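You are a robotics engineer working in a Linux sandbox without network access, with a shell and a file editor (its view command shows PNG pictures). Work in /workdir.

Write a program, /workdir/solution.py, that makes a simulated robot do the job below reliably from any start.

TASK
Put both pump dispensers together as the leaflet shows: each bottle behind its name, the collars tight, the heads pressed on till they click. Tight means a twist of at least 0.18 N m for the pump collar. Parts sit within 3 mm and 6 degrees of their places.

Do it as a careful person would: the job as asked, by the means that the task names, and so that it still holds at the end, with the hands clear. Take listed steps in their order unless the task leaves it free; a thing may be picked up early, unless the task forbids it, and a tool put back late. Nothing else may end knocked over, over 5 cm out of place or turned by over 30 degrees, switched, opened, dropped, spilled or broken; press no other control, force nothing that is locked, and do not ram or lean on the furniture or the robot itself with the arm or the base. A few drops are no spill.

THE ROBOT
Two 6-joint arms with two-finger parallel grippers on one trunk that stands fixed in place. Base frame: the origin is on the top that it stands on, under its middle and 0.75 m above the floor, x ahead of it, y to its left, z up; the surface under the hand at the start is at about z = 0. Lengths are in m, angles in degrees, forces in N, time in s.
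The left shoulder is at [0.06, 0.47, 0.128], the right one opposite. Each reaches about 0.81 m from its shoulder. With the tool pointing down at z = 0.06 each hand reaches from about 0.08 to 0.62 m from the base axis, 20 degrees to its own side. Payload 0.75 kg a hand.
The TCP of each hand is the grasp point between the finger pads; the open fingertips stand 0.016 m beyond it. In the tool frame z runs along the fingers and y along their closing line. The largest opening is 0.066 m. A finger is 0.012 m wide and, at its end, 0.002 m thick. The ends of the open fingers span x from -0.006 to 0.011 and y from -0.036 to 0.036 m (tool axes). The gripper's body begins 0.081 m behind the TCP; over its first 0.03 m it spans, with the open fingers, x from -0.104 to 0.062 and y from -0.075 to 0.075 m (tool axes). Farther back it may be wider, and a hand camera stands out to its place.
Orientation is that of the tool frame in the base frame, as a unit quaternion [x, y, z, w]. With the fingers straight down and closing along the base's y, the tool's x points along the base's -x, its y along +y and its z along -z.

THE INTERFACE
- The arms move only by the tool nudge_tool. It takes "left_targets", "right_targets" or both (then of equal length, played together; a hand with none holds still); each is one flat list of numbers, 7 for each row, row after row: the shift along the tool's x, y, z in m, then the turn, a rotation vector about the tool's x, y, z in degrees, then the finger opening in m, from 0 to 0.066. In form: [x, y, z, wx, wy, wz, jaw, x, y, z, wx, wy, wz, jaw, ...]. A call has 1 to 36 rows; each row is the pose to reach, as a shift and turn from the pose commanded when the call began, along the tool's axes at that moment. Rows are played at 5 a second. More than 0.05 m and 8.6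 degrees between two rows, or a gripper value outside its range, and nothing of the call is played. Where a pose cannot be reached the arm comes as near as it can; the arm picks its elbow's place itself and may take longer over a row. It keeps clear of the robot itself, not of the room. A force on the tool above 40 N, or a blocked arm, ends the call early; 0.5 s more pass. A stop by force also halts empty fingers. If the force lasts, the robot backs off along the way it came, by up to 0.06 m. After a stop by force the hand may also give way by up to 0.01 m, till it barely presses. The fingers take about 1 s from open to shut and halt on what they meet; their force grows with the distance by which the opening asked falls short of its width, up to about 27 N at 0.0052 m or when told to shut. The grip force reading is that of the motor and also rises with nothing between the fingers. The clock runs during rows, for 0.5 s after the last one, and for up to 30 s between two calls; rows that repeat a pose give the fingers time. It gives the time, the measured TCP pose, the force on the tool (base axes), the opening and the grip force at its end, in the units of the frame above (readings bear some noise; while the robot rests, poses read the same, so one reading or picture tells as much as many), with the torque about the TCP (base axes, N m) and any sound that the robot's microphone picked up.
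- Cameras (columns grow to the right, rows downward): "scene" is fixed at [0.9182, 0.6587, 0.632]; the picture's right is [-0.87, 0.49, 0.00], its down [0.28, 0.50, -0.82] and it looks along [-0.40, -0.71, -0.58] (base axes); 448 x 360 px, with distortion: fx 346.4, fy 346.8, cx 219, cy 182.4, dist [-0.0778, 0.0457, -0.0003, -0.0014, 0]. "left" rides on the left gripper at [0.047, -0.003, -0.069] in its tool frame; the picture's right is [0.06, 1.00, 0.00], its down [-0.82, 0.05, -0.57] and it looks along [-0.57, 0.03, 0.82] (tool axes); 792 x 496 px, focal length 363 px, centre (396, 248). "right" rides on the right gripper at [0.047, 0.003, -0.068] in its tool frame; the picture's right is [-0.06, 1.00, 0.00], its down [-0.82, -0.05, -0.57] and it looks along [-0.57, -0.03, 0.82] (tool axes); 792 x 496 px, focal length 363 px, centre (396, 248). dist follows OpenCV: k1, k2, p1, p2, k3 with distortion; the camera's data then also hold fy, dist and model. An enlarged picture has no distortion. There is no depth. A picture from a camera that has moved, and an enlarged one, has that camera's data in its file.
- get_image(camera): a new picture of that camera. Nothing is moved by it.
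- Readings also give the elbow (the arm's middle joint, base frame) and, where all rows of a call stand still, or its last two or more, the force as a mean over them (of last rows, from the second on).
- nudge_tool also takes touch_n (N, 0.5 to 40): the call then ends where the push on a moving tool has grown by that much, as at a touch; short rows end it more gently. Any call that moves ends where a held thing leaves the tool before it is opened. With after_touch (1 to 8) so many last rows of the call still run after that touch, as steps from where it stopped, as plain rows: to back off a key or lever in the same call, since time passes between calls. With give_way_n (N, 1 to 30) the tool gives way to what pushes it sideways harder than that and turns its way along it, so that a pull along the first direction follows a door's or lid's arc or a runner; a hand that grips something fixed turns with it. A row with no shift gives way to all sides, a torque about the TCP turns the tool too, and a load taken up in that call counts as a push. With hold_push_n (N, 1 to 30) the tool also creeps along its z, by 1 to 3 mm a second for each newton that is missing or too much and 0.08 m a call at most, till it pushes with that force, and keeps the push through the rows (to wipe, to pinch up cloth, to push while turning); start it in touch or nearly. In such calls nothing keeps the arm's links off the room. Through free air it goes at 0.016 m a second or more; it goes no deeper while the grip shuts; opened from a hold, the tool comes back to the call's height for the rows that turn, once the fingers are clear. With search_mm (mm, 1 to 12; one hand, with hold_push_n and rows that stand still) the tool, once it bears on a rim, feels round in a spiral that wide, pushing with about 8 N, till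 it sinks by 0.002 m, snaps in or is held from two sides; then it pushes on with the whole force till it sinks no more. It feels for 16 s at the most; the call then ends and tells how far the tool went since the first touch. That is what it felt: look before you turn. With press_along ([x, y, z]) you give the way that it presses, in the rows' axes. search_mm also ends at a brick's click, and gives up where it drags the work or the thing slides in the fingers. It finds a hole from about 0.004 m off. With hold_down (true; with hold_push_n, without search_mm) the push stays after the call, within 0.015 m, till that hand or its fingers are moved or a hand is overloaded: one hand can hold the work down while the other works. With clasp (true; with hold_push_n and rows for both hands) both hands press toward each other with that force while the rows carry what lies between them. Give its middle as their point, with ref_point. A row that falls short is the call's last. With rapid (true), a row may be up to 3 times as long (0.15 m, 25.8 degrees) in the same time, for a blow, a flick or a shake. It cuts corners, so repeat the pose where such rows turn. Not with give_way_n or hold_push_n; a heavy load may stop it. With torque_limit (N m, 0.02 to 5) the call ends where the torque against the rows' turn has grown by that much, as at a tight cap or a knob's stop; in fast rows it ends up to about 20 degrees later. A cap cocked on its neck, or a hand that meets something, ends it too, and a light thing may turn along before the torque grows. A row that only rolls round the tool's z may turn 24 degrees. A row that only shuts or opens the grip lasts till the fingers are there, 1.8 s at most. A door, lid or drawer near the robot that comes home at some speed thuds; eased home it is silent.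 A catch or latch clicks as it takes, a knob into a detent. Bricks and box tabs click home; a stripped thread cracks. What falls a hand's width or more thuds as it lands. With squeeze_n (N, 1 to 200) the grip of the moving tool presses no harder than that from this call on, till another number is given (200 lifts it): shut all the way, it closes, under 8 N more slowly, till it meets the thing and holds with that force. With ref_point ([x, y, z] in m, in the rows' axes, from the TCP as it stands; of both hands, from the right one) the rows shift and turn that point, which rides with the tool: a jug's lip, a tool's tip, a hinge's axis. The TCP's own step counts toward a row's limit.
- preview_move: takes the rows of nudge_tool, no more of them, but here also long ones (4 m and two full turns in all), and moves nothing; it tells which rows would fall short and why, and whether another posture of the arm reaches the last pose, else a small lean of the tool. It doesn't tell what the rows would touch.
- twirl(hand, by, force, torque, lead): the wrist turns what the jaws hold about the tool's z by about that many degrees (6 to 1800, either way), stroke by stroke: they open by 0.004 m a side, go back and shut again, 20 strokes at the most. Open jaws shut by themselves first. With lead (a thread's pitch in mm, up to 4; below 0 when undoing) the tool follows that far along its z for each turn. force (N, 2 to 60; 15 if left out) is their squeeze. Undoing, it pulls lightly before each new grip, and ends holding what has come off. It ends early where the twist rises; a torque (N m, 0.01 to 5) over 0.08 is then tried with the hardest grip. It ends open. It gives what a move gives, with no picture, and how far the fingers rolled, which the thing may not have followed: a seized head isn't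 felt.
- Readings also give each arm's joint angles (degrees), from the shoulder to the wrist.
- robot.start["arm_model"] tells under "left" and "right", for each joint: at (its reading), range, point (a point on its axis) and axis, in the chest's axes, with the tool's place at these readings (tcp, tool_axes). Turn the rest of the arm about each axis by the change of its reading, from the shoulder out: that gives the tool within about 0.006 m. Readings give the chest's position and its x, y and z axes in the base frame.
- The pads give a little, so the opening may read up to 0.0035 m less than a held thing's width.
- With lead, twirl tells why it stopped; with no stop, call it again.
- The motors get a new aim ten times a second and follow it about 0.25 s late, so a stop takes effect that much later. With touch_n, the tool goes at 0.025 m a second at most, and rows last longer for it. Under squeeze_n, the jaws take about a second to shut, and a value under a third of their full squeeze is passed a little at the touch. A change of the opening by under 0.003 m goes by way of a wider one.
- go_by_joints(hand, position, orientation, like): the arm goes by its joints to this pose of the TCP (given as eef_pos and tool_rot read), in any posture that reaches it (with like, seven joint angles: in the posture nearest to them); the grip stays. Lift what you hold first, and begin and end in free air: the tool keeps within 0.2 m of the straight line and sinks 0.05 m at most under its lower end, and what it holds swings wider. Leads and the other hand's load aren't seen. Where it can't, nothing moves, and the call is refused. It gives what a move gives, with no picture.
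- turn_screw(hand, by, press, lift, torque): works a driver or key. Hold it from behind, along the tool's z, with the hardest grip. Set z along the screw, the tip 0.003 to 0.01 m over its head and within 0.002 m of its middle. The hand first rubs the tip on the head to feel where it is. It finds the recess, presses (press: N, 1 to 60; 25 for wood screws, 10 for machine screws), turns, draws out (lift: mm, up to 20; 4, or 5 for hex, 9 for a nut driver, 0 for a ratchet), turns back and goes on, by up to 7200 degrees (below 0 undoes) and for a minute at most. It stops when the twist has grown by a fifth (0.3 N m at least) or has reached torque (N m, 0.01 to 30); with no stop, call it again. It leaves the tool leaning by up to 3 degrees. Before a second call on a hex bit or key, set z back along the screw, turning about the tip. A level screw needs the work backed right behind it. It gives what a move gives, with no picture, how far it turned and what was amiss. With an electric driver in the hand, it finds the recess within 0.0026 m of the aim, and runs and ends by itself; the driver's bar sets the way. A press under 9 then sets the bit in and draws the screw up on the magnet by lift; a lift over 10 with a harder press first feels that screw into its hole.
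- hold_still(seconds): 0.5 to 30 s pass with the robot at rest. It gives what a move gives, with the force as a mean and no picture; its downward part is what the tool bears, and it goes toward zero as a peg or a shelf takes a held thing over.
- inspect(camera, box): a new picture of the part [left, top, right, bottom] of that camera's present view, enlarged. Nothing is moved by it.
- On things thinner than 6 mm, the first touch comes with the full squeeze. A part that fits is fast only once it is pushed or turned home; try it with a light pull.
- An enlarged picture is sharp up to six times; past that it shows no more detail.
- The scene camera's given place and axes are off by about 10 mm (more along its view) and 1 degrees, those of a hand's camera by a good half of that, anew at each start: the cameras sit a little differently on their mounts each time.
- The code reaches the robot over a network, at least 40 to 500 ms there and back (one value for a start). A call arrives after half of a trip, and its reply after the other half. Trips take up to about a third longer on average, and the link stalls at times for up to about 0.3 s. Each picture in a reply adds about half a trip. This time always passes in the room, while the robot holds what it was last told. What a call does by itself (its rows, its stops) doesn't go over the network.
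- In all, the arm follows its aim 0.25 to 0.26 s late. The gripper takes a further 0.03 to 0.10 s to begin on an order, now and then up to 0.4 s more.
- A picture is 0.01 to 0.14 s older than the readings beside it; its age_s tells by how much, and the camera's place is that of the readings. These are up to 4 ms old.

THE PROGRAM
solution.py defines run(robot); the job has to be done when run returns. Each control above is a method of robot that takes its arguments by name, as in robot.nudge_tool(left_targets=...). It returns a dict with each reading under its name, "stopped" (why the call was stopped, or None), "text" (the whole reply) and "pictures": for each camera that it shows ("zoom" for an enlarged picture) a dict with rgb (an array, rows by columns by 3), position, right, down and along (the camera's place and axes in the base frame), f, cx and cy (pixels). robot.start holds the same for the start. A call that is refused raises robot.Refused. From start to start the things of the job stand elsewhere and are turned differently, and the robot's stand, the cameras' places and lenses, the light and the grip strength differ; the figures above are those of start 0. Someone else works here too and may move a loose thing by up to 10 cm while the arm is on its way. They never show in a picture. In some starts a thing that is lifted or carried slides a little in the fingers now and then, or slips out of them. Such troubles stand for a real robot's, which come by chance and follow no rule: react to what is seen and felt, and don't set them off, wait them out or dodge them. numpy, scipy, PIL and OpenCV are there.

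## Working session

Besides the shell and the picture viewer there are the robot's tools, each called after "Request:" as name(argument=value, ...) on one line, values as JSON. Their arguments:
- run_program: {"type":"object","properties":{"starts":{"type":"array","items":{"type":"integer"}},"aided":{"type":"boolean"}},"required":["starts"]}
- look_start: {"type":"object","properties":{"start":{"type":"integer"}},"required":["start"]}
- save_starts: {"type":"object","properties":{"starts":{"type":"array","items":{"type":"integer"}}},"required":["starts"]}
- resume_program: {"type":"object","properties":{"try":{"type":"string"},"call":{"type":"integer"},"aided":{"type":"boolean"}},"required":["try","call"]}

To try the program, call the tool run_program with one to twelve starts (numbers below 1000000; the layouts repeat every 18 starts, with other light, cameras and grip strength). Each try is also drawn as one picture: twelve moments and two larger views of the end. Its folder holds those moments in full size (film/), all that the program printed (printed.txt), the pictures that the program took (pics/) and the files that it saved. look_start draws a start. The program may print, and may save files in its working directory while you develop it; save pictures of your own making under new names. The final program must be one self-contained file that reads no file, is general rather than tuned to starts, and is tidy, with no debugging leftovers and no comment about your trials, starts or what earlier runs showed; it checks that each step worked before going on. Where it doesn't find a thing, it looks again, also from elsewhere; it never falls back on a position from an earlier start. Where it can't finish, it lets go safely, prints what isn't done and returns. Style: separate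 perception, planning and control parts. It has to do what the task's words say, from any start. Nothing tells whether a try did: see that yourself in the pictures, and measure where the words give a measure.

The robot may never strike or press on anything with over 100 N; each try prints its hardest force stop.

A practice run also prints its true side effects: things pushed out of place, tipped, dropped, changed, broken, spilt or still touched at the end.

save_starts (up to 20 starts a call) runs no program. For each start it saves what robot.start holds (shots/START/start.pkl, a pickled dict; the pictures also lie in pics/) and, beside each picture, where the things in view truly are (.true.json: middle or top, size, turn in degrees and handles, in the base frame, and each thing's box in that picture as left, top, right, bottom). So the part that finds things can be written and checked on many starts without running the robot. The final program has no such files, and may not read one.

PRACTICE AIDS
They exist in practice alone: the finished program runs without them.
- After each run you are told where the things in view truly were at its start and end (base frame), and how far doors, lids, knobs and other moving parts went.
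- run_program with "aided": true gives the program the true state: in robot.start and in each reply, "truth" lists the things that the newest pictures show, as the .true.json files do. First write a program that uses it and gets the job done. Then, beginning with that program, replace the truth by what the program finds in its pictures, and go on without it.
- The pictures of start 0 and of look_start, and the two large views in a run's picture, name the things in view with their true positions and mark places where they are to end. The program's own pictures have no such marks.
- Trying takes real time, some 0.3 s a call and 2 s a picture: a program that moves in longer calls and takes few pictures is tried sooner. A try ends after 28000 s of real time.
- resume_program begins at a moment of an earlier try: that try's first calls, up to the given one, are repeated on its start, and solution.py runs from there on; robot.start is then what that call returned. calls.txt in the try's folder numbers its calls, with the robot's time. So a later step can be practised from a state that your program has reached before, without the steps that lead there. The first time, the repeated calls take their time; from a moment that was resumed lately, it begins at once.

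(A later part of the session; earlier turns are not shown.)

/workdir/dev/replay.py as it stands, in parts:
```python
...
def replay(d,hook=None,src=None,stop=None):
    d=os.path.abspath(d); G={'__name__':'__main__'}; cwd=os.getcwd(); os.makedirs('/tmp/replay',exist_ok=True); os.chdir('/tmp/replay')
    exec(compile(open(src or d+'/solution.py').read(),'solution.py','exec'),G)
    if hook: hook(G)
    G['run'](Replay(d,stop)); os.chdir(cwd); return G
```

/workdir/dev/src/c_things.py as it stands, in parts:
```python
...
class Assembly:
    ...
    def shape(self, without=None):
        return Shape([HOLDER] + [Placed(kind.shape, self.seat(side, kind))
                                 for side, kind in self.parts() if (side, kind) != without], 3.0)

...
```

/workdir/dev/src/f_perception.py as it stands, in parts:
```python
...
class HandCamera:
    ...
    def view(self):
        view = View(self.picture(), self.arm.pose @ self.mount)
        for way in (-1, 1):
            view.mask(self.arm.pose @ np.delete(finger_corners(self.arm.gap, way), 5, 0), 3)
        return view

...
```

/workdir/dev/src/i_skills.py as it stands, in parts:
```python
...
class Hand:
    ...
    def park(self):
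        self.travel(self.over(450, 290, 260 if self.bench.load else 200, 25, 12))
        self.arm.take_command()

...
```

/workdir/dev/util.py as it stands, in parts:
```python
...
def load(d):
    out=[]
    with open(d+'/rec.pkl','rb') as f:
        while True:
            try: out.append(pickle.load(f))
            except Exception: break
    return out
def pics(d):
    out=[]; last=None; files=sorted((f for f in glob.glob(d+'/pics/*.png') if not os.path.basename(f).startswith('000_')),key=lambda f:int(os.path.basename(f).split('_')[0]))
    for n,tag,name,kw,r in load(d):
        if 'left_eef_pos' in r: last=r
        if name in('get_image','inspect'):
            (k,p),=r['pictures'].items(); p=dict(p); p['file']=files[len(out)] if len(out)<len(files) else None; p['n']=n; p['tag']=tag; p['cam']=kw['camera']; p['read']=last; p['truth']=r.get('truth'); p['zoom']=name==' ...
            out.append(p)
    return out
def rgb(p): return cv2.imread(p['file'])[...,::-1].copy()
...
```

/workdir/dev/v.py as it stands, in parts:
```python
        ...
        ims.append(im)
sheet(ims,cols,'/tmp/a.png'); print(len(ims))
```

```bash
cd /workdir/runs && awk '$1>=572' 017_start3/log.txt | cut -c1-230; for s in 3 4 5 6 8 10 12 13; do echo "== $s"; grep -E "state|done head" 017_start$s/log.txt | grep -E "head\(4|done" | sed -E 's/collar\([^)]*\) //; s/bottle\([^)]*\) //' | cut -c1-150; done
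```

```text
 572  1117     state collar(435 -56 z105..133 y-171 l0) piston(436 -56 z116..162 y-162 l6) head(453 -58 z153..175 y0 l0) bottle(435 -56 z12..116 y-1 l0) holder(435 -10 z0..38 y0 l0)
 572  1117 settle press_on 0  [-0.31 -0.09  0.4  -0.2   0.14 -0.03]
 575  1121 match_fitted done head [448.7 -58.5 z151.9 y-0.4 l1.9] sc 0.81 n 221 TRUE(454 -59 z151..174 y0 l2) 
 577  1126 plan_grip left head tilt 22 swerve -15 
 579  1129 locate see_part head [660.8 365.4 z8.3 y-1.0 l0.3] sc 0.76 n 234 TRUE(676 365 z8..30 y-1 l0) 
 581  1131 locate see_part head [660.8 365.7 z8.5 y-0.8 l0.1] sc 0.81 n 217 TRUE(676 365 z8..30 y-1 l0) 
 585  1137 settle reach_for 4  [-0.31  0.6  -0.13 -0.18 -0.38  0.11]
 589  1146 see_held held head [436.0 32.8 z180.4 y-2.9 l0.5] sc 0.62 n 159 TRUE(450 35 z180..203 y7 l0) at [ 3.66 -0.01 13.69] gap 23.5 
 589  1146 locate see_holder holder (437.4 -9.6 0.2 y-0.5 l0.2) sc 0.53 n 357 TRUE(435 -10 z0..38 y0 l0) 0.7s
 589  1146 match_fitted guide piston [438.7 35.3 z117.4 y-0.5 l3.8] sc 0.63 n 113 TRUE(436 36 z116..161 y-266 l2) 
 591  1149 see_held held head [437.1 34.6 z164.7 y-0.8 l0.1] sc 0.62 n 152 TRUE(451 37 z165..187 y9 l0) at [ 3.65  0.   13.77] gap 23.2 
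 591  1149 locate see_holder holder (437.9 -9.9 -0.3 y-0.7 l0.3) sc 0.57 n 344 TRUE(435 -10 z0..38 y0 l0) 
 591  1149 match_fitted guide piston [438.4 35.7 z116.8 y-0.7 l1.7] sc 0.78 n 46 TRUE(436 36 z116..161 y-266 l2) 
 592  1152 settle line_up 1  [ 0.08 -0.   -0.24 -0.08  0.34  0.09]
 593  1153 lower 5 True [-0.21  0.69 -0.52  0.26  0.03  0.03] 
 594  1154    push [-0. -0. -7.] miss [ 0.43 -0.67 -0.88  0.07  0.02  0.12] lag6 0.35 F [ 5.  -6.1 10.7] T [-0.01  0.06 -0.03] gap 23.2
 595  1154     state collar(436 36 z105..133 y-224 l0) piston(436 36 z116..161 y-265 l2) head(452 38 z155..177 y9 l0) bottle(436 36 z12..116 y0 l0) holder(435 -10 z0..38 y0 l0)
 596  1157    >> ['heard: snap'] None
 596  1157    push [ -0.  -0. -11.] miss [ 1.13 -2.02  2.35 -0.71 -0.57 -0.25] lag6 0.14 F [-3.5  5.9  8.1] T [-0.06 -0.06 -0.09] gap 23.2
 597  1157     state collar(436 37 z105..133 y-224 l0) piston(436 37 z116..160 y-265 l0) head(451 40 z151..174 y10 l1) bottle(436 36 z12..116 y0 l0) holder(435 -10 z0..38 y0 l0)
 599  1158     state collar(436 36 z105..133 y-224 l0) piston(436 35 z116..161 y-266 l2) head(452 38 z152..174 y9 l0) bottle(436 36 z12..116 y0 l0) holder(435 -10 z0..38 y0 l0)
 599  1158 settle press_on 0  [0.12 0.16 0.29 0.21 0.04 0.08]
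 602  1162 match_fitted done head [437.4 35.0 z152.8 y2.2 l0.3] sc 0.52 n 230 TRUE(452 38 z152..174 y9 l0) 
 604  1168 plan_slide left [ 0.  45.8 64. ] tilt 54 w 50 share 1.0 from (436.6 -10.2 0.0 y0.1 l0.0) to (630.0 -4.0 0.0 y18.0 l0.0) 
 606  1172 locate see_holder holder (436.6 -9.5 -0.7 y-0.6 l0.7) sc 0.58 n 420 TRUE(435 -10 z0..38 y0 l0) 0.8s
 607  1176 settle grip_holder 0  [ 1.74 -0.54 -0.03 -0.2  -0.09  0.27]
 609  1182    push [5.   0.08 0.  ] miss [-4.27 -4.92  0.45 -0.1   0.24 -0.69] lag6 0.20 F [-22.    7.2   1. ] T [ 0.04  0.35 -0.26] gap 48.9
 613  1188 drag [-5.27 -5.26  0.46  0.44  0.38 -0.75] 
 616  1192 locate see_holder holder (634.1 2.4 -1.1 y18.2 l1.0) sc 0.55 n 420 TRUE(632 1 z0..38 y17 l0) 1.1s
 619  1200 clear_away END [] 2.3s
 619  1200 cpu 76.456748971
== 3
 568  1113     state piston(436 -57 z115..161 y-162 l7) head(453 -59 z157..179 y0 l0) holder(435 -10 z0..38 y0 l0)
 570  1115     state piston(436 -57 z115..161 y-162 l7) head(453 -59 z151..174 y0 l1) holder(435 -10 z0..38 y0 l0)
 572  1117     state piston(436 -56 z116..162 y-162 l6) head(453 -58 z153..175 y0 l0) holder(435 -10 z0..38 y0 l0)
 575  1121 match_fitted done head [448.7 -58.5 z151.9 y-0.4 l1.9] sc 0.81 n 221 TRUE(454 -59 z151..174 y0 l2) 
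 595  1154     state piston(436 36 z116..161 y-265 l2) head(452 38 z155..177 y9 l0) holder(435 -10 z0..38 y0 l0)
 597  1157     state piston(436 37 z116..160 y-265 l0) head(451 40 z151..174 y10 l1) holder(435 -10 z0..38 y0 l0)
 599  1158     state piston(436 35 z116..161 y-266 l2) head(452 38 z152..174 y9 l0) holder(435 -10 z0..38 y0 l0)
 602  1162 match_fitted done head [437.4 35.0 z152.8 y2.2 l0.3] sc 0.52 n 230 TRUE(452 38 z152..174 y9 l0) 
== 4
 555   923     state piston(439 -60 z116..161 y-105 l2) head(454 -61 z155..178 y0 l1) holder(442 -13 z0..38 y-1 l0)
 557   924     state piston(439 -60 z116..161 y-106 l2) head(454 -61 z151..174 y-1 l1) holder(442 -13 z0..38 y-1 l0)
 559   925     state piston(439 -60 z116..161 y-105 l2) head(454 -61 z152..175 y-1 l1) holder(442 -13 z0..38 y-1 l0)
 564   930 match_fitted done head [455.7 -60.8 z152.5 y-0.3 l10.2] sc 0.80 n 208 TRUE(462 -60 z144..176 y0 l10) 0.5s
 586   959     state piston(444 34 z116..161 y-260 l4) head(462 -61 z144..176 y0 l11) holder(442 -13 z0..38 y-1 l0)
 588   961     state piston(442 35 z116..161 y-260 l3) head(462 -61 z144..176 y-1 l11) holder(442 -13 z0..38 y-1 l0)
 590   962     state piston(444 34 z117..161 y-260 l3) head(462 -61 z144..176 y-1 l11) holder(442 -13 z0..38 y-1 l0)
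 593   964 match_fitted done head [437.2 37.6 z153.9 y-1.9 l3.7] sc 0.69 n 220 TRUE(462 -61 z144..176 y-1 l11) 0.5s
== 5
 616  1096     state piston(451 -51 z116..161 y-150 l2) head(466 -50 z155..178 y4 l0) holder(448 -5 z0..38 y4 l0)
 618  1098     state piston(451 -51 z116..161 y-150 l4) head(466 -51 z151..174 y5 l1) holder(448 -5 z0..38 y4 l0)
 620  1100     state piston(452 -49 z117..162 y-150 l3) head(467 -49 z153..175 y5 l0) holder(448 -5 z0..38 y4 l0)
 627  1107 match_fitted done head [446.2 -50.3 z151.8 y4.3 l1.7] sc 0.80 n 222 TRUE(468 -49 z151..174 y5 l2) 
 643  1133     state piston(445 42 z116..161 y-196 l3) head(461 42 z155..177 y2 l0) holder(448 -5 z0..38 y4 l0)
 645  1135     state piston(445 43 z116..160 y-196 l1) head(460 44 z151..174 y2 l1) holder(448 -5 z0..38 y4 l0)
 647  1136     state piston(446 42 z116..161 y-197 l2) head(462 41 z152..174 y2 l0) holder(448 -5 z0..38 y4 l0)
 650  1140 match_fitted done head [448.8 40.8 z152.9 y2.9 l1.4] sc 0.82 n 230 TRUE(461 41 z152..174 y2 l1) 
== 6
 562   943     state piston(441 -53 z116..161 y-100 l2) head(457 -53 z153..175 y1 l0) holder(439 -6 z0..38 y1 l0)
 564   944     state piston(442 -52 z117..161 y-100 l2) head(458 -51 z153..175 y1 l0) holder(439 -6 z0..38 y1 l0)
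 571   951 match_fitted done head [442.2 -54.6 z154.3 y0.7 l0.4] sc 0.76 n 221 TRUE(457 -53 z153..175 y1 l0) 
 589   976     state piston(438 41 z116..161 y-194 l2) head(453 41 z152..175 y1 l1) holder(439 -6 z0..38 y1 l0)
 591   977     state piston(439 39 z116..161 y-194 l3) head(455 38 z152..175 y1 l1) holder(439 -6 z0..38 y1 l0)
 595   981 match_fitted done head [445.9 40.4 z154.1 y1.4 l0.5] sc 0.81 n 227 TRUE(455 40 z152..175 y1 l1) 
== 8
 578   961     state piston(433 -40 z116..161 y-158 l4) head(448 -38 z157..179 y2 l0) holder(433 6 z0..38 y2 l0)
 580   962     state piston(433 -40 z116..161 y-158 l3) head(449 -38 z151..174 y2 l1) holder(433 6 z0..38 y2 l0)
 582   964     state piston(435 -39 z117..163 y-158 l4) head(450 -38 z153..175 y2 l0) holder(433 6 z0..38 y2 l0)
 585   966 match_fitted done head [434.7 -39.0 z153.3 y1.2 l1.0] sc 0.81 n 221 TRUE(451 -37 z151..174 y2 l1) 
 609   998     state piston(431 53 z116..161 y-263 l2) head(446 54 z152..175 y1 l0) holder(433 6 z0..38 y2 l0)
 611   999     state piston(431 51 z117..161 y-263 l1) head(447 51 z152..174 y1 l0) holder(433 6 z0..38 y2 l0)
 616  1004 match_fitted done head [423.5 51.3 z152.4 y2.1 l0.6] sc 0.82 n 224 TRUE(447 52 z152..174 y1 l1) 
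== 10
 547  1017     state piston(436 -50 z116..161 y-158 l4) head(452 -52 z152..174 y0 l0) holder(436 -2 z0..38 y0 l0)
 549  1018     state piston(436 -49 z117..162 y-158 l4) head(452 -50 z152..174 y0 l0) holder(436 -2 z0..38 y0 l0)
 553  1023 match_fitted done head [439.1 -50.1 z152.6 y0.7 l1.6] sc 0.76 n 220 TRUE(453 -49 z151..174 y1 l2) 
 574  1055     state piston(434 45 z116..161 y-133 l3) head(449 45 z152..174 y0 l0) holder(436 -2 z0..38 y0 l0)
 576  1057     state piston(435 45 z117..161 y-133 l2) head(450 45 z152..174 y0 l0) holder(436 -2 z0..38 y0 l0)
 579  1060 match_fitted done head [440.7 42.6 z152.6 y-0.5 l8.0] sc 0.77 n 217 TRUE(455 42 z146..176 y-1 l8) 
== 12
 573  1059     state piston(438 -51 z116..161 y-169 l3) head(454 -50 z155..177 y0 l0) holder(438 -5 z0..38 y0 l0)
 575  1061     state piston(437 -51 z116..161 y-169 l2) head(453 -51 z151..174 y0 l0) holder(438 -5 z0..38 y0 l0)
 577  1062     state piston(438 -51 z119..163 y-169 l2) head(454 -50 z154..176 y0 l0) holder(438 -5 z0..38 y0 l0)
 580  1066 match_fitted done head [440.6 -48.7 z151.7 y0.5 l0.6] sc 0.83 n 222 TRUE(454 -50 z152..174 y1 l0) 
 604  1109     state piston(437 42 z116..161 y-123 l4) head(454 -50 z151..174 y1 l1) holder(438 -5 z0..38 y0 l0)
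 606  1111     state piston(437 42 z116..161 y-123 l4) head(454 -50 z151..174 y1 l1) holder(438 -5 z0..38 y0 l0)
 608  1112     state piston(438 41 z116..161 y-123 l3) head(454 -50 z151..174 y1 l1) holder(438 -5 z0..38 y0 l0)
 611  1116 match_fitted done head [435.3 41.4 z153.4 y-0.3 l0.6] sc 0.80 n 227 TRUE(454 -50 z151..174 y1 l1) 
== 13
 579  1123     state piston(448 -48 z116..161 y-94 l4) head(463 -46 z156..178 y1 l0) holder(447 -3 z0..38 y2 l0)
 581  1125     state piston(448 -48 z115..161 y-94 l5) head(463 -46 z151..173 y1 l1) holder(447 -3 z0..38 y2 l0)
 583  1127     state piston(448 -48 z118..163 y-94 l4) head(464 -47 z154..176 y1 l0) holder(447 -3 z0..38 y2 l0)
 587  1132 match_fitted done head [453.1 -47.9 z152.9 y1.3 l0.6] sc 0.73 n 225 TRUE(464 -47 z152..174 y1 l0) 
 604  1161     state piston(447 43 z116..160 y-185 l0) head(463 43 z155..177 y0 l0) holder(447 -3 z0..38 y2 l0)
 606  1164     state piston(446 44 z116..161 y-185 l2) head(462 44 z151..174 y0 l1) holder(447 -3 z0..38 y2 l0)
 608  1165     state piston(447 43 z116..161 y-185 l1) head(463 43 z152..174 y0 l0) holder(447 -3 z0..38 y2 l0)
 611  1169 match_fitted done head [445.9 43.8 z153.2 y1.5 l0.3] sc 0.67 n 225 TRUE(463 43 z152..174 y0 l0) 
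```

```bash
cd /workdir/dev && cat v.py && python3 - <<'E'
import cv2,glob,numpy as np
ims=[]
for s in (3,4,8,10,12,6):
    im=cv2.imread(glob.glob(f'../runs/017_start{s}/z*_end.jpg')[0]); print(im.shape)
    h,w=im.shape[:2]; im=im[:int(h*.62),int(w*.15):int(w*.85)]
    im=cv2.resize(im,(500,int(500*im.shape[0]/im.shape[1]))); im=np.uint8(255*(im/255)**.6); cv2.putText(im,str(s),(5,25),0,1,(0,0,255),2); ims.append(im)
h=min(i.shape[0] for i in ims); ims=[i[:h] for i in ims]
cv2.imwrite('/tmp/a.png',np.vstack([np.hstack(ims[:3]),np.hstack(ims[3:])]))
E
```

```text
# usage: v.py run cols width [crop=x0,y0,x1,y1] patterns...
import sys; from util import *
d,cols,w=sys.argv[1],int(sys.argv[2]),int(sys.argv[3]); A=sys.argv[4:]; crop=None
if A[0].startswith('crop='): crop=list(map(int,A.pop(0)[5:].split(',')))
ims=[]
for a in A:
    for f in sorted(glob.glob(f'/workdir/runs/{d}/{a}')):
        if f.endswith('json'): continue
        im=cv2.imread(f)
        if crop and im.shape[1]==792: im=im[crop[1]:crop[3],crop[0]:crop[2]]
        im=cv2.resize(im,(w,int(im.shape[0]*w/im.shape[1])),interpolation=cv2.INTER_AREA if im.shape[1]>w else cv2.INTER_CUBIC)
        t=f.split('runs/')[1].split('start')[1].replace('pics/','')[:-4]
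        for c,k in(((0,0,0),3),((0,255,255),1)): cv2.putText(im,t,(3,14),0,.45,c,k,cv2.LINE_AA)
        ims.append(im)
sheet(ims,cols,'/tmp/a.png'); print(len(ims))
(358, 448, 3)
(358, 448, 3)
(358, 448, 3)
(358, 448, 3)
(358, 448, 3)
(358, 448, 3)
```

View /tmp/a.png

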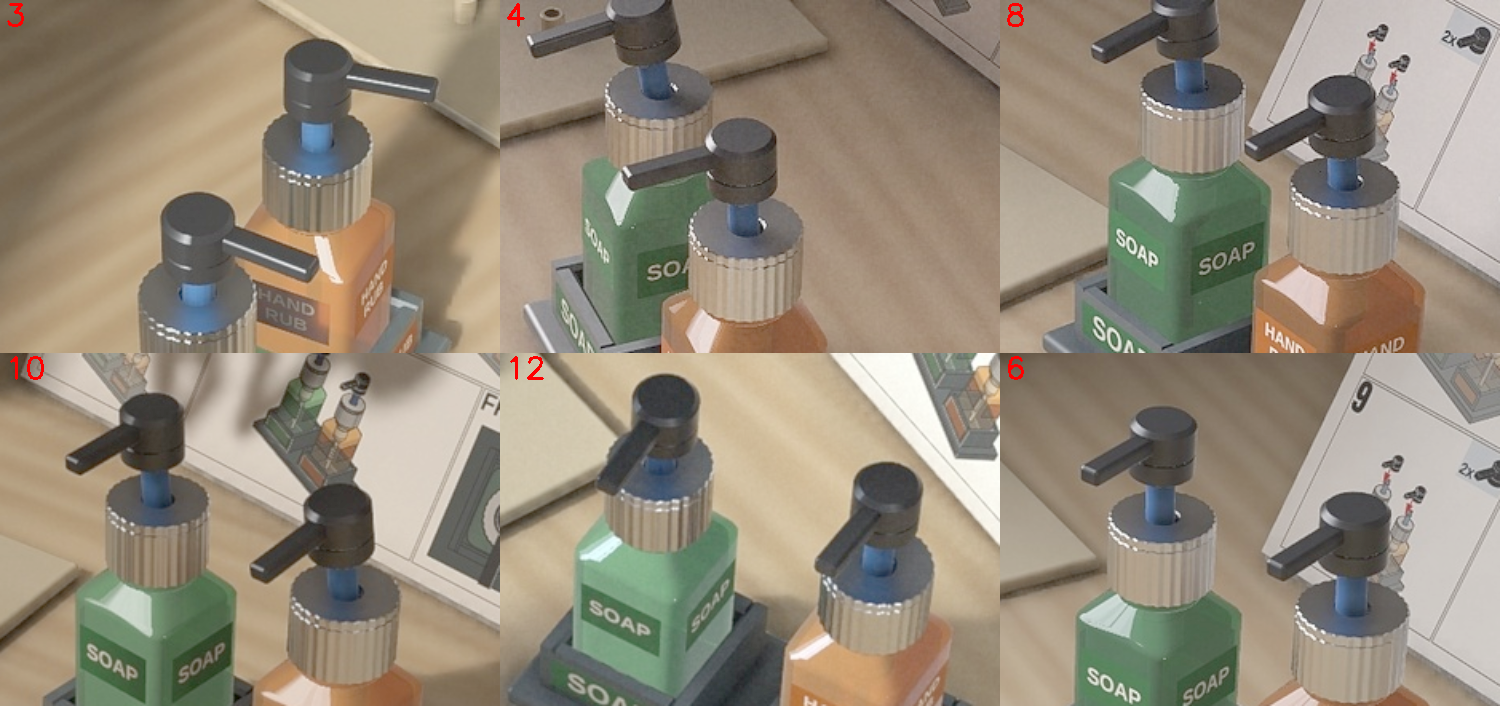

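```bash
cd /workdir/dev && cat util.py replay.py lib.py && cat > fin.py <<'E'
# final true state of runs: fin.py 017
import sys,glob,pickle,numpy as np
def recs(d):
    f=open(d+'/rec.pkl','rb')
    while True:
        try: yield pickle.load(f)
        except EOFError: return
if __name__=='__main__':
  for d in sorted(glob.glob(f'/workdir/runs/{sys.argv[1]}*')):
    T=[r for r in recs(d) if r[4].get('truth')][-1][4]['truth']
    if len(sys.argv)>2: print([t for t in T if 'head' in t['name'] or 'piston' in t['name']][:2]); sys.argv.pop()
    h=[t for t in T if 'holder' in t['name']][0]; out=d.split('/')[-1]
    for b in [t for t in T if 'bottle' in t['name']]:
        out+=' | '+b['name'][:4]
        for k in('collar','piston','head'):
            c=[t for t in T if k in t['name'] and np.hypot(*np.subtract(t['centre'],b['centre'])[:2])<.04]
            if c: t=c[0]; out+=' %s(%.1f %.1f z%.1f l%.0f%s)'%(k[0],*np.subtract(t['centre'],b['centre'])[:2]*1000,t['centre'][2]*1000,t['tilt'],' y%d'%(t['yaw']-h['yaw']) if k=='head' else '')
    print(out)
E
python3 fin.py 017 v
```

```text
import pickle,glob,cv2,numpy as np,os
np.set_printoptions(precision=4,suppress=True,linewidth=200)
def load(d):
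    out=[]
    with open(d+'/rec.pkl','rb') as f:
        while True:
            try: out.append(pickle.load(f))
            except Exception: break
    return out
def pics(d):
    out=[]; last=None; files=sorted((f for f in glob.glob(d+'/pics/*.png') if not os.path.basename(f).startswith('000_')),key=lambda f:int(os.path.basename(f).split('_')[0]))
    for n,tag,name,kw,r in load(d):
        if 'left_eef_pos' in r: last=r
        if name in('get_image','inspect'):
            (k,p),=r['pictures'].items(); p=dict(p); p['file']=files[len(out)] if len(out)<len(files) else None; p['n']=n; p['tag']=tag; p['cam']=kw['camera']; p['read']=last; p['truth']=r.get('truth'); p['zoom']=name=='inspect'
            out.append(p)
    return out
def rgb(p): return cv2.imread(p['file'])[...,::-1].copy()
def sheet(ims,cols,out,w=None):
    ims=[i if i.ndim==3 else cv2.cvtColor(i,cv2.COLOR_GRAY2BGR) for i in ims]
    W=w or ims[0].shape[1]; H=int(ims[0].shape[0]*W/ims[0].shape[1])
    ims=[cv2.resize(i,(W,H),interpolation=cv2.INTER_AREA if i.shape[1]>W else cv2.INTER_CUBIC) for i in ims]
    while len(ims)%cols: ims.append(ims[0]*0)
    cv2.imwrite(out,np.vstack([np.hstack(ims[i:i+cols]) for i in range(0,len(ims),cols)]))
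# replays a recorded run through its own (or another) solution.py; returns its globals
import os; os.environ['OMP_NUM_THREADS']=os.environ['OPENBLAS_NUM_THREADS']='1'
import sys; sys.path.insert(0,'/workdir/dev')
from util import *
class End(BaseException): pass
class Replay:
    class Refused(Exception): pass
    def __init__(s,d,stop=None):
        s.R=load(d); s.files={p['n']:p['file'] for p in pics(d)}; s.start=dict(s.R[0][4]); s.i=1; s.stop=stop or len(s.R)
        s.start['pictures']={k:dict(v,rgb=cv2.imread(f'{d}/pics/000_{k}.png')[...,::-1]) for k,v in s.start['pictures'].items()}
    def __getattr__(s,name):
        def f(**kw):
            if s.i>=s.stop: raise End()
            n,tag,nm,k,r=s.R[s.i]; s.i+=1
            if nm!=name: raise End(f'diverged at {n}: {nm} vs {name}')
            return dict(r,pictures={k:dict(v,rgb=cv2.imread(s.files[n])[...,::-1]) for k,v in r['pictures'].items()})
        return f
def replay(d,hook=None,src=None,stop=None):
    d=os.path.abspath(d); G={'__name__':'__main__'}; cwd=os.getcwd(); os.makedirs('/tmp/replay',exist_ok=True); os.chdir('/tmp/replay')
    exec(compile(open(src or d+'/solution.py').read(),'solution.py','exec'),G)
    if hook: hook(G)
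    G['run'](Replay(d,stop)); os.chdir(cwd); return G
import os; os.environ['OMP_NUM_THREADS']=os.environ['OPENBLAS_NUM_THREADS']='1'
import sys,json; sys.path.insert(0,'/workdir/dev')
from util import *
exec(''.join(open(f).read() for f in sorted(glob.glob('/workdir/dev/src/*.py'))))
np.set_printoptions(precision=2,suppress=True,linewidth=200)
def P(p): return '(%.1f %.1f %.1f y%.1f l%.1f)'%(*p.p,p.yaw,p.lean)
def draw(view,items,gamma=0.7,zoom=1,at=None,size=None):
    im=np.uint8(255*(view.rgb[...,::-1]/255)**gamma).copy(); o=np.zeros(2)
    if at is not None:
        o=view.project(at)-np.array(size)/2/zoom; im=cv2.warpAffine(im,np.array([[zoom,0,-o[0]*zoom],[0,zoom,-o[1]*zoom]]),size,flags=cv2.INTER_CUBIC)
    for shape,pose in items:
        _,px,n=view.outline(shape,pose)
        if len(px)==0: continue
        off,cl=view.edges_near(px,n,2)
        for (x,y),f,c in zip((px-o)*zoom,off,cl): cv2.circle(im,(int(x*16),int(y*16)),14,(0,255,0) if c>0.3 and abs(f)<1 else (0,0,255),-1,cv2.LINE_AA,4)
    return im
def label(im,t):
    for c,k in(((0,0,0),3),((0,255,255),1)): cv2.putText(im,t,(3,14),0,.45,c,k,cv2.LINE_AA)
    return im
[{'name': 'pump piston', 'centre': [0.491, -0.053, 0.139], 'size': [0.015, 0.015, 0.044], 'yaw': -80.0, 'tilt': 5, 'foot_top_z': [0.116, 0.161]}, {'name': 'pump piston', 'centre': [0.509, 0.038, 0.139], 'size': [0.015, 0.015, 0.044], 'yaw': -56.0, 'tilt': 7, 'foot_top_z': [0.116, 0.162]}]
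017_start10 | soap c(0.0 0.0 z119.0 l0) p(0.0 -1.0 z139.0 l5) h(16.0 -6.0 z162.0 l2 y-1) | hand c(0.0 0.0 z119.0 l0) p(1.0 -1.0 z139.0 l7) h(19.0 -6.0 z161.0 l8 y-2)
017_start12 | soap c(0.0 0.0 z119.0 l0) p(0.0 1.0 z139.0 l7) h(17.0 9.0 z162.0 l5 y2) | hand c(0.0 0.0 z119.0 l0) p(0.0 -1.0 z139.0 l3) h(14.0 3.0 z163.0 l1 y-1)
017_start13 | soap c(0.0 0.0 z119.0 l0) p(0.0 1.0 z139.0 l4) h(16.0 6.0 z162.0 l2 y3) | hand c(0.0 0.0 z119.0 l0) p(1.0 0.0 z139.0 l5) h(18.0 5.0 z162.0 l5 y-1)
017_start3 | soap c(0.0 0.0 z119.0 l0) p(1.0 -1.0 z139.0 l8) h(18.0 2.0 z163.0 l3 y0) | hand c(0.0 0.0 z119.0 l0) p(1.0 -1.0 z139.0 l2) h(15.0 6.0 z163.0 l0 y11)
017_start4 | soap c(0.0 0.0 z119.0 l0) p(2.0 -1.0 z139.0 l9) h(21.0 -5.0 z160.0 l11 y-5) | hand c(0.0 0.0 z119.0 l0) p(1.0 0.0 z139.0 l4) h(18.0 0.0 z162.0 l2 y1)
017_start5 | soap c(0.0 0.0 z119.0 l0) p(1.0 -1.0 z139.0 l6) h(17.0 4.0 z162.0 l5 y-4) | hand c(0.0 0.0 z119.0 l0) p(1.0 0.0 z139.0 l5) h(17.0 6.0 z162.0 l2 y-3)
017_start6 | soap c(0.0 0.0 z119.0 l0) p(1.0 0.0 z139.0 l1) h(16.0 6.0 z164.0 l1 y3) | hand c(0.0 0.0 z119.0 l0) p(1.0 0.0 z139.0 l2) h(16.0 5.0 z163.0 l2 y-1)
017_start8 | soap c(0.0 0.0 z119.0 l0) p(2.0 0.0 z139.0 l7) h(20.0 0.0 z161.0 l8 y4) | hand c(0.0 0.0 z119.0 l0) p(1.0 1.0 z139.0 l7) h(20.0 1.0 z161.0 l7 y3)
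```

```bash
cd /workdir
ls runs/017_start4 | grep -v '^v' ; sed -n '528,545p' runs/017_start4/calls.txt | cut -c1-100; awk '$1>=526 && $1<=566' runs/017_start4/log.txt | cut -c1-200; cat dev/src/d_*.py
```

```text
calls.txt
film
film.png
log.txt
pics
printed.txt
rec.pkl
solution.py
z0609_end.jpg
528 891.0 s nudge_tool
529 891.0 s get_image
530 894.6 s nudge_tool
531 895.4 s go_by_joints
532 898.4 s nudge_tool
533 898.4 s get_image
534 900.1 s nudge_tool
535 900.2 s get_image
536 901.5 s nudge_tool
537 902.4 s nudge_tool
538 903.4 s nudge_tool
539 904.3 s nudge_tool
540 905.3 s nudge_tool
541 906.2 s nudge_tool
542 907.2 s nudge_tool
543 908.1 s nudge_tool
544 909.9 s nudge_tool
545 911.0 s nudge_tool
 526   888    >> ['stopped in row 5 (left hand): the torque grew by the amount asked; the commanded pose is now the measured one'] stopped in row 5 (left hand): the torque grew by the amount asked; th
 526   888 TROUBLE a move was stopped (stopped in row 5 (left hand): the torque grew by the amount asked; the commanded pose is now the measured one)
 526   888    push [-0. -0. -2.] miss [   2.4    -0.91   -3.57    0.16   -0.21 -110.92] lag6 0.00 F [-7.1 10.6 -4. ] T [-0.17 -0.01 -0.09] gap 39.3
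 527   888     state collar(442 34 z107..135 y-224 l0) piston(443 34 z118..163 y-260 l2) head(668 -326 z8..30 y2 l0) bottle(442 34 z14..118 y-1 l0) holder(442 -13 z0..38 y-1 l0)
 530   891 match_fitted done collar [434.7 34.0 z105.5 y-2.4 l0.3] sc 0.59 n 167 TRUE(442 34 z105..133 y-224 l0) 
 532   895 plan_grip right head tilt 22 swerve 0 
 534   898 locate see_part head [662.3 -327.4 z9.5 y1.5 l0.2] sc 0.78 n 224 TRUE(668 -326 z8..30 y2 l0) 
 536   900 locate see_part head [662.3 -327.3 z9.0 y1.6 l0.0] sc 0.81 n 207 TRUE(668 -326 z8..30 y2 l0) 
 544   908 settle reach_for 8 FAILED [ 0.58  0.04  1.57 -0.08  0.21  0.04]
 548   915 see_held held head [447.3 -58.1 z177.5 y-0.6 l3.1] sc 0.85 n 160 TRUE(453 -58 z175..201 y0 l3) at [ 4.07  0.02 15.83] gap 23.3 
 548   915 locate see_holder holder (451.8 -12.9 0.3 y-0.8 l0.4) sc 0.46 n 336 TRUE(442 -13 z0..38 y-1 l0) 
 548   915 match_fitted guide piston [451.6 -59.9 z117.2 y-0.8 l2.5] sc 0.61 n 101 TRUE(441 -59 z116..161 y-106 l1) 
 550   918 see_held held head [449.9 -58.3 z164.1 y-0.9 l0.2] sc 0.86 n 160 TRUE(456 -58 z165..187 y-1 l0) at [ 4.08  0.01 15.84] gap 23.3 
 550   918 locate see_holder holder (451.6 -13.3 0.5 y-0.8 l0.4) sc 0.47 n 300 TRUE(442 -13 z0..38 y-1 l0) 
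 550   918 match_fitted guide piston [450.9 -60.1 z117.3 y-0.9 l9.1] sc 0.59 n 66 TRUE(441 -59 z116..161 y-106 l1) 
 552   920 settle line_up 2  [ 0.05  0.52  0.57  0.81 -0.75  0.35]
 553   922 lower 5 True [-1.51 -0.27 -0.3  -0.15  0.34  0.02] 
 554   923    push [-0. -0. -7.] miss [-1.2   0.6  -0.46  0.07  0.39 -0.13] lag6 -0.31 F [ 7.   8.3 10.9] T [-0.01 -0.01  0.07] gap 23.3
 555   923     state collar(440 -60 z105..133 y-163 l0) piston(439 -60 z116..161 y-105 l2) head(454 -61 z155..178 y0 l1) bottle(441 -59 z12..116 y-1 l0) holder(442 -13 z0..38 y-1 l0)
 556   924    >> ['heard: snap'] None
 556   924    push [ -0.  -0. -11.] miss [-1.35  1.07  3.02  0.58 -0.03  0.23] lag6 -0.12 F [-2.4 -5.2  7.2] T [ 0.2  -0.16  0.16] gap 23.3
 557   924     state collar(440 -60 z105..133 y-163 l0) piston(439 -60 z116..161 y-106 l2) head(454 -61 z151..174 y-1 l1) bottle(441 -59 z12..116 y-1 l0) holder(442 -13 z0..38 y-1 l0)
 559   925     state collar(440 -59 z105..133 y-163 l0) piston(439 -60 z116..161 y-105 l2) head(454 -61 z152..175 y-1 l1) bottle(441 -59 z12..116 y-1 l0) holder(442 -13 z0..38 y-1 l0)
 561   927 settle press_on 2  [-0.04  0.07  0.64  0.09 -0.41  0.24]
 564   930 match_fitted done head [455.7 -60.8 z152.5 y-0.3 l10.2] sc 0.80 n 208 TRUE(462 -60 z144..176 y0 l10) 0.5s
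 566   934 plan_grip left head tilt 22 swerve -15 
# --------------------------------------------------------------------------
# Perception: matching shapes to the edges in a picture
# --------------------------------------------------------------------------

DIRECTIONS = 12


def sample(image, places):
    places = np.asarray(places, np.float32)
    return cv2.remap(image, places[..., 0], places[..., 1], cv2.INTER_LINEAR, borderMode=cv2.BORDER_REPLICATE)


class View:
    """A picture with its camera. `masked` marks pixels to ignore, `covers` lists solids that may hide things."""

    def __init__(self, picture, eye):
        self.rgb = np.asarray(picture["rgb"], np.float32)
        self.f = float(picture["f"])
        self.centre = np.array([picture["cx"], picture["cy"]], float) - 0.5
        self.size = np.array(self.rgb.shape[1::-1])
        self.eye = eye
        self.masked = np.zeros(self.rgb.shape[:2], bool)
        self.covers = []
        self.smooth = cv2.GaussianBlur(self.rgb, (0, 0), 0.8)
        self.gx = cv2.Scharr(self.smooth, -1, 1, 0, scale=1 / 32)
        self.gy = cv2.Scharr(self.smooth, -1, 0, 1, scale=1 / 32)
        grain = np.percentile(np.sqrt((self.gx[::3, ::3] ** 2).mean(2)), 40)
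        self.faint = 1.6 * grain + 0.1 + 0.008 * cv2.blur(self.smooth.mean(2), (7, 7))
        self._distances = None

    def project(self, points):
        local = (points - self.eye.p) @ self.eye.R
        return self.centre + self.f * local[..., :2] / np.maximum(local[..., 2:], 1.0)

    def ray(self, pixel):
        flat = (np.asarray(pixel, float) - self.centre) / self.f
        return unit(np.concatenate([flat, np.ones_like(flat[..., :1])], -1)) @ self.eye.R.T

    def on_plane(self, pixel, height):
        ray = self.ray(pixel)
        return self.eye.p + ray * (height - self.eye.p[2]) / np.minimum(ray[..., 2:], -1e-3)

    def scale_at(self, point):
        """Pixels per millimetre."""
        return self.f / max((point - self.eye.p) @ self.eye.R[:, 2], 20.0)

    def mask(self, points, border):
        """Ignores the part of the picture that these points span, and some pixels more."""
        mask = np.zeros(self.masked.shape, np.uint8)
        hull = cv2.convexHull(np.int32(np.clip(self.project(points), -9000, 9000)))
        cv2.fillConvexPoly(mask, hull, 1)
        cv2.polylines(mask, [hull], True, 1, 2 * border)
        self.masked |= mask > 0

    def shows(self, points):
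        pixels = self.project(points)
        index = np.clip(np.rint(pixels), 0, self.size - 1).astype(int)
        shown = np.all((pixels > 2) & (pixels < self.size - 3), -1) & ~self.masked[index[..., 1], index[..., 0]]
        for cover in self.covers:
            shown &= ~cover.hides(points, self.eye.p)
        return shown

    def outline(self, shape, pose, clip=True):
        """The shape's visible edge points, with their pixels and their normals in the picture."""
        points, tangents = shape.edges(pose.inverse() @ self.eye.p)
        points, tangents = pose @ points, tangents @ pose.R.T
        if clip:
            shown = self.shows(points)
            points, tangents = points[shown], tangents[shown]
        pixels = self.project(points)
        return points, pixels, unit(self.project(points + 0.01 * tangents) - pixels)[:, ::-1] * [1, -1]

    def edges_near(self, pixels, normals, reach):
        """For each pixel, the offset along its normal to the likeliest edge, and how clear that is (0 to 1)."""
        offsets = np.arange(-np.ceil(reach) - 0.5, np.ceil(reach) + 0.75, 0.5)
        tangents = normals[:, ::-1] * [-1, 1]
        places = pixels[:, None] + offsets[:, None] * normals[:, None]
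        gx, gy = (np.mean([sample(g, places + side * tangents[:, None]) for side in (-1.5, 0, 1.5)], 0)
                  for g in (self.gx, self.gy))
        nx, ny = normals[:, None, :1], normals[:, None, 1:]
        across = np.sqrt(((gx * nx + gy * ny) ** 2).mean(2))
        askew = np.sqrt(((gy * nx - gx * ny) ** 2).mean(2))
        before, peak, after = across[:, :-2], across[:, 1:-1], across[:, 2:]
        ratio = peak / sample(self.faint, places)[:, 1:-1]
        valid = (peak >= before) & (peak > after) & (askew[:, 1:-1] < 0.45 * peak) & (ratio > 1)
        exact = offsets[1:-1] + 0.25 * (before - after) / np.minimum(before - 2 * peak + after, -1e-6)
        merit = np.where(valid, np.log1p(ratio) * np.exp(-np.minimum((exact / reach) ** 2, 9)), 0)
        best = np.arange(len(pixels)), merit.argmax(1)
        clear = np.where(valid[best], 1 - np.exp(-(ratio[best] - 0.7) / 1.2), 0)
        return np.where(valid[best], exact[best], 0), clear

    def distances(self):
        """For each edge direction, a map of the distance to the nearest such edge; -1 where nothing is seen."""
        if self._distances is None:
            xx, yy, xy = (cv2.GaussianBlur((a * b).mean(2), (0, 0), 0.7)
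                          for a, b in ((self.gx, self.gx), (self.gy, self.gy), (self.gx, self.gy)))
            angle = 0.5 * np.arctan2(2 * xy, xx - yy)
            strength = 100 * np.minimum(np.sqrt(np.hypot(xx - yy, 2 * xy)) / self.faint, 150)
            dx, dy = (np.int16(strength * part(angle)) for part in (np.cos, np.sin))
            thin = (cv2.Canny(dx, dy, 110, 190, L2gradient=True) > 0) & ~self.masked
            maps = []
            for k in range(DIRECTIONS):
                alike = thin & (np.abs(wrap(angle - k * np.pi / DIRECTIONS, np.pi)) < 1.05 * np.pi / DIRECTIONS)
                distance = cv2.distanceTransform(np.uint8(~alike), cv2.DIST_L2, 3)
                maps.append(np.pad(np.where(self.masked, -1, np.minimum(distance, 99)), 1, constant_values=-1))
            self._distances = np.array(maps, np.float32)
        return self._distances


def scan(view, shape, pose, shifts, slack, most=130):
    """How well the shape matches at each of many shifts, with edges counted up to `slack` mm away."""
    points, _, normals = view.outline(shape, pose, clip=False)
    chosen = np.linspace(0, len(points) - 1, min(most, len(points))).astype(int)
    kinds = np.rint(np.arctan2(normals[chosen, 1], normals[chosen, 0]) * DIRECTIONS / np.pi).astype(int) % DIRECTIONS
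    local = np.float32((points[chosen] - view.eye.p) @ view.eye.R)
    maps, scores = view.distances(), []
    for batch in np.array_split(np.float32(shifts @ view.eye.R), 1 + len(shifts) // 3000):
        scale = np.float32(view.f) / np.maximum(local[:, 2] + batch[:, 2:], 1)
        u, v = (np.clip((local[:, k] + batch[:, k:k + 1]) * scale + np.float32(view.centre[k] + 1.5),
                        0, view.size[k] + 1).astype(np.int32) for k in (0, 1))
        distance = maps[kinds, v, u]
        match = np.maximum(1 - (distance / (slack * scale + 1)) ** 2, 0)
        scores.append(np.where(distance < 0, 0.25, match).mean(1))
    return np.concatenate(scores)


def best_apart(shifts, scores, count, apart):
    """Indices of the best scores whose shifts lie some way from each other."""
    scores, chosen = scores.copy(), []
    while len(chosen) < count and np.isfinite(scores.max()):
        chosen.append(int(scores.argmax()))
        scores[np.linalg.norm(shifts - shifts[chosen[-1]], axis=1) < apart] = -np.inf
    return chosen


@dataclass
class Match:
    pose: Pose
    score: float        # share of the visible outline that lies on edges
    count: int          # outline points in view
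    info: np.ndarray    # what the pictures tell about the pose, as an inverse covariance


def best_of(matches):
    """The match with the highest score; those that are largely out of view count for less."""
    most = max(max(match.count for match in matches), 1)
    return max(matches, key=lambda match: match.score * min(1.0, 1.5 * match.count / most))


def edge_equations(view, shape, pose, reach):
    """Linear equations that tie a step of the pose to the edges found near the shape's outline."""
    points, pixels, normals = view.outline(shape, pose)
    if not len(points):
        return np.zeros((0, 6)), np.zeros(0), np.zeros(0)
    offsets, clear = view.edges_near(pixels, normals, reach)
    local = (points - view.eye.p) @ view.eye.R
    depth = np.maximum(local[:, 2:], 1.0)
    pull = np.hstack([normals, -(normals * local[:, :2]).sum(1, keepdims=True) / depth]) * view.f / depth
    pull = pull @ view.eye.R.T
    return np.hstack([pull, np.radians(np.cross(points - pose.p, pull))]), offsets, clear


def stiffness(sigmas, frame=np.eye(3), pivot=(0, 0, 0)):
    """Inverse covariance of a pose, from six deviations along and about a frame's axes at a pivot off its origin."""
    lever = np.eye(6)
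    lever[:3, 3:] = np.radians(np.cross(np.eye(3), pivot)).T
    root = np.kron(np.eye(2), frame.T) @ lever / np.reshape(sigmas, (6, 1))
    return root.T @ root


def refine(sights, pose, prior, anchor=None, reaches=(5, 3.5, 2.5, 2, 1.5)):
    """Draws shapes onto edges, given (view, shape) pairs; `prior` is the stiffness that ties the pose to `anchor`."""
    anchor = anchor or pose
    for reach in reaches:
        slopes, offsets, clear = (np.concatenate(parts) for parts in
                                  zip(*(edge_equations(view, shape, pose, reach) for view, shape in sights)))
        away, step = pose.step_from(anchor), np.zeros(6)
        for width in (0.6 * reach, 0.4 * reach, 0.3 * reach):
            weights = clear / (1 + ((offsets - slopes @ step) / width) ** 2) ** 2
            info = slopes.T @ (slopes * weights[:, None]) / 0.7 ** 2
            step = np.linalg.solve(info + prior, slopes.T @ (weights * offsets) / 0.7 ** 2 - prior @ away)
        pose = pose.stepped(step)
    agreement = clear * np.exp(-0.5 * ((offsets - slopes @ step) / 0.8) ** 2)
    return Match(pose, float(agreement.sum() / max(len(clear), 12)), len(clear), info)
```

```bash
cd /workdir/dev && python3 - <<'E'
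from lib import *
for d,a,b,side in(('017_start4',515,529,'left'),('017_start6',419,434,'right'),('017_start12',253,259,'right')):
  for n,tag,name,kw,r in load('../runs/'+d)[a:b]:
    if name=='get_image': continue
    rows=np.reshape(kw.get(side+'_targets',[0]*7),(-1,7))
    print(n,name[:5],len(rows),rows[-1]*[1e3,1e3,1e3,1,1,1,1e3],np.array(r[side+'_eef_pos'])*1000,np.array(r[side+'_ft_force']),'STOP' if r['stopped'] else '')
  print()
E
```

```text
515 nudge 6 [-2.43 -0.39 -7.98  0.83 -0.37 -0.16  0.  ] [436.9  34.  137.9] [-2.7  2.6 -0.1] 
516 nudge 32 [ -3.06   1.56   3.76  41.26   0.22 116.42   0.  ] [440.6  34.9 143.1] [ 1.8 -0.9  0.8] STOP
518 nudge 3 [ -6.87   0.35 -15.03  -1.11  -1.16   0.58  56.  ] [441.4  35.3 147.6] [ 3.8 -3.  -3.2] 
519 nudge 21 [  0.94  -4.58  10.42 -33.99   1.18 -95.62  56.  ] [437.9  33.4 152.8] [-9.  13.3 -3.1] 
521 nudge 2 [-0.54  2.16  3.93 -0.93  0.22  0.29 56.  ] [437.8  34.  148.9] [-5.4  7.  -2.1] 
522 nudge 2 [ 1.88  0.04  4.04 -0.58  0.4  -0.34 56.  ] [437.4  34.7 144.2] [-8.  12.7 -3.8] 
523 nudge 2 [ 2.11 -1.17  6.6  -0.23  0.28  0.85 56.  ] [438.1  33.2 138.1] [-8.8 11.6 -3.6] 
524 nudge 6 [ -4.76   1.77 -11.04   0.45  -0.84  -1.11   0.  ] [438.6  33.  138.4] [ 10.  -14.    3.4] 
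525 nudge 32 [ -2.78   0.36   4.41  42.49  -0.83 116.93   0.  ] [435.2  34.1 141. ] [-7.1 10.6 -4. ] STOP
527 nudge 3 [-3.07 -0.15 -7.11  0.55 -0.69  0.04 56.  ] [437.   33.4 141.9] [ 3.1 -3.3  0.2] 
528 nudge 5 [-11.57  -3.85 -28.09   0.03  -0.26   0.43  56.  ] [437.7  34.  180.3] [-7.6 11.3 -4.3] 

419 nudge 6 [ 2.95 -0.84  7.69 -0.52  0.5   0.24  0.  ] [442.8 -55.5 138.9] [-5.8 -5.3 -0.1] 
420 nudge 26 [ 2.36  2.86 11.31 33.93 -0.13 94.82  0.  ] [441.  -55.2 134.7] [4.1 6.1 2.5] STOP
422 nudge 3 [ -5.33   1.84 -13.75  -1.52  -1.03   0.43  56.  ] [440.9 -54.3 140. ] [ 6.3  7.7 -0.2] 
423 nudge 19 [ -3.79  -0.87   1.3  -33.02   0.2  -91.02  56.  ] [442.5 -55.3 151.8] [-9.3 -6.9 -2.6] 
425 nudge 2 [ 0.33  2.4   3.59 -0.6   0.04  0.21 56.  ] [442.3 -54.  152.2] [-2.3 -0.7  2. ] 
426 nudge 2 [ 2.22  0.17  3.72 -0.41  0.47 -0.32 56.  ] [442.3 -54.5 146.4] [-5.1 -3.2 -0.2] 
427 nudge 2 [-1.49 -0.03 -0.84  0.1  -0.39  0.11 56.  ] [441.4 -54.1 146.2] [-3.7 -2.9  0.4] 
428 nudge 6 [ -5.89   0.72 -14.03   1.13  -1.06  -0.45   0.  ] [442.3 -53.3 147.9] [11.4  9.8  0.1] 
429 nudge 26 [ 6.83  1.48 17.88 35.    1.86 94.44  0.  ] [440.5 -54.5 147.6] [-8.7 -6.5  0. ] STOP
431 nudge 3 [ -5.33  -1.18 -10.76   1.07  -0.97  -0.35  56.  ] [440.7 -53.1 148.2] [ 0.2  0.2 -2.7] 
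432 nudge 5 [-12.65  -0.91 -27.68  -0.39  -0.12  -0.1   56.  ] [441.3 -51.7 189.4] [-6.8 -6.6 -3.6] 

253 nudge 6 [-5.11 -0.31 -6.6   0.06 -0.97 -0.17  0.  ] [ 585.1 -220.1   38.8] [4.1 2.3 0.1] 
254 nudge 3 [-14.73  -2.82 -26.83   0.21  -1.3    0.16   0.  ] [ 585.8 -219.3   63.2] [ 3.5  3.  -3.5] 
255 nudge 15 [   0.35  214.45 -136.39   -8.72   -0.44  -19.99    0.  ] [ 586.7 -219.    67.7] [2.1 1.8 2.2] STOP
256 nudge 3 [-11.05  -1.21 -14.74   0.07  -2.15   0.09  17.  ] [ 588.3 -217.5   71.3] [ 5.9  2.6 -2.1] 
257 nudge 11 [  87.69  -12.44 -183.87    0.99   11.21    0.58   17.  ] [ 451.  -291.2  205.5] [ 2.9  2.6 -1.1] 
258 go_by 1 [0. 0. 0. 0. 0. 0. 0.] [ 451.5 -291.   205.8] [0.5 0.3 0.2] 
```

```bash
cd /workdir/dev && cat > snap.py <<'E'

# ---- snapshots of the Job's state ----
import pickle, io
def dump_job(job,G):
    class Pk(pickle.Pickler):
        def persistent_id(s,o):
            if isinstance(o,type) and o.__name__ in G and o.__module__==G['Pose'].__module__: return o.__name__
            if isinstance(o,G['Kind']): return o.name.upper()
            if o is job.robot: return 'ROBOT'
    b=io.BytesIO(); Pk(b).dump(job); return b.getvalue()
def load_job(data,G,robot):
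    class Un(pickle.Unpickler):
        def persistent_load(s,k): return robot if k=='ROBOT' else G[k]
    return Un(io.BytesIO(data)).load()
def keep_snaps(G,path='snaps.pkl'):
    import sys
    f=open(path,'wb'); J=G.setdefault('JOBS',[]); init=G['Job'].__init__; view=G['HandCamera'].view; park=G['Hand'].park
    def put(tag,side): 
        if J: pickle.dump((G['REC'].n-1,tag,side,dump_job(J[-1],G)),f); f.flush()
    def i(s,*a): init(s,*a); J.append(s)
    def v(s): r=view(s); put('/'.join(n for n in(sys._getframe(k).f_code.co_name for k in range(1,6)) if n!='g'),s.arm.side); return r
    def p(s): park(s); put('park',s.side)
    G['Job'].__init__=i; G['HandCamera'].view=v; G['Hand'].park=p
def snaps(d):
    out=[]
    with open(f'/workdir/runs/{d}/snaps.pkl','rb') as f:
        while True:
            try: out.append(pickle.load(f))
            except Exception: return out
E
cat > mksnaps.py <<'E'
import sys; from replay import *; from snap import *
for d in sys.argv[1:]:
    replay('/workdir/runs/'+d,hook=lambda G:keep_snaps(G,f'/workdir/runs/{d}/snaps.pkl')); print(d,snaps(d)[-1][:3])
E
cat >> lib.py <<'E'
from snap import *
class Still:
    """robot that only serves one recorded picture"""
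    def __init__(s,p): s.p=p
    def get_image(s,camera): return {'pictures':{camera:dict(s.p,rgb=rgb(s.p))}}
def shots(pattern,want):
    """yields (run, n, hand, picture) for snapshots where want(tag,hand)"""
    for d in sorted(glob.glob(f'/workdir/runs/{pattern}*')):
        if not os.path.exists(d+'/snaps.pkl'): continue
        Q={p['n']:p for p in pics(d)}; d=d.split('/')[-1]
        for n,tag,side,data in snaps(d):
            if tag=='park': continue
            h=load_job(data,globals(),Still(Q[n])).hands[side]
            if want(tag,h): yield d,n,h,Q[n]
def true(p,name,near):
    T=[t for t in p['truth'] or [] if name in t['name'] and 'board' not in t['name'] and np.hypot(*(np.array(t['centre'][:2])*1000-near[:2]))<40]
    return T[0] if T else None
E
(python3 mksnaps.py 017_start4 017_start3 017_start5 017_start6 > /tmp/s1.txt 2>&1 &) ; python3 mksnaps.py 017_start8 017_start10 017_start12 017_start13; sleep 20; cat /tmp/s1.txt; ls -la ../runs/017_start4/snaps.pkl; df -h /workdir | tail -1
```

```text
017_start8 (646, 'park', 'right')
017_start10 (591, 'park', 'right')
017_start12 (622, 'park', 'right')
017_start13 (622, 'park', 'left')
017_start4 (608, 'park', 'left')
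017_start3 (617, 'park', 'left')
017_start5 (665, 'park', 'right')
017_start6 (621, 'park', 'right')
-rw-r--r-- 1 agent agent 1916762 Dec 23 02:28 ../runs/017_start4/snaps.pkl
/dev/vda        252G  3.7G   78G   5% /
```

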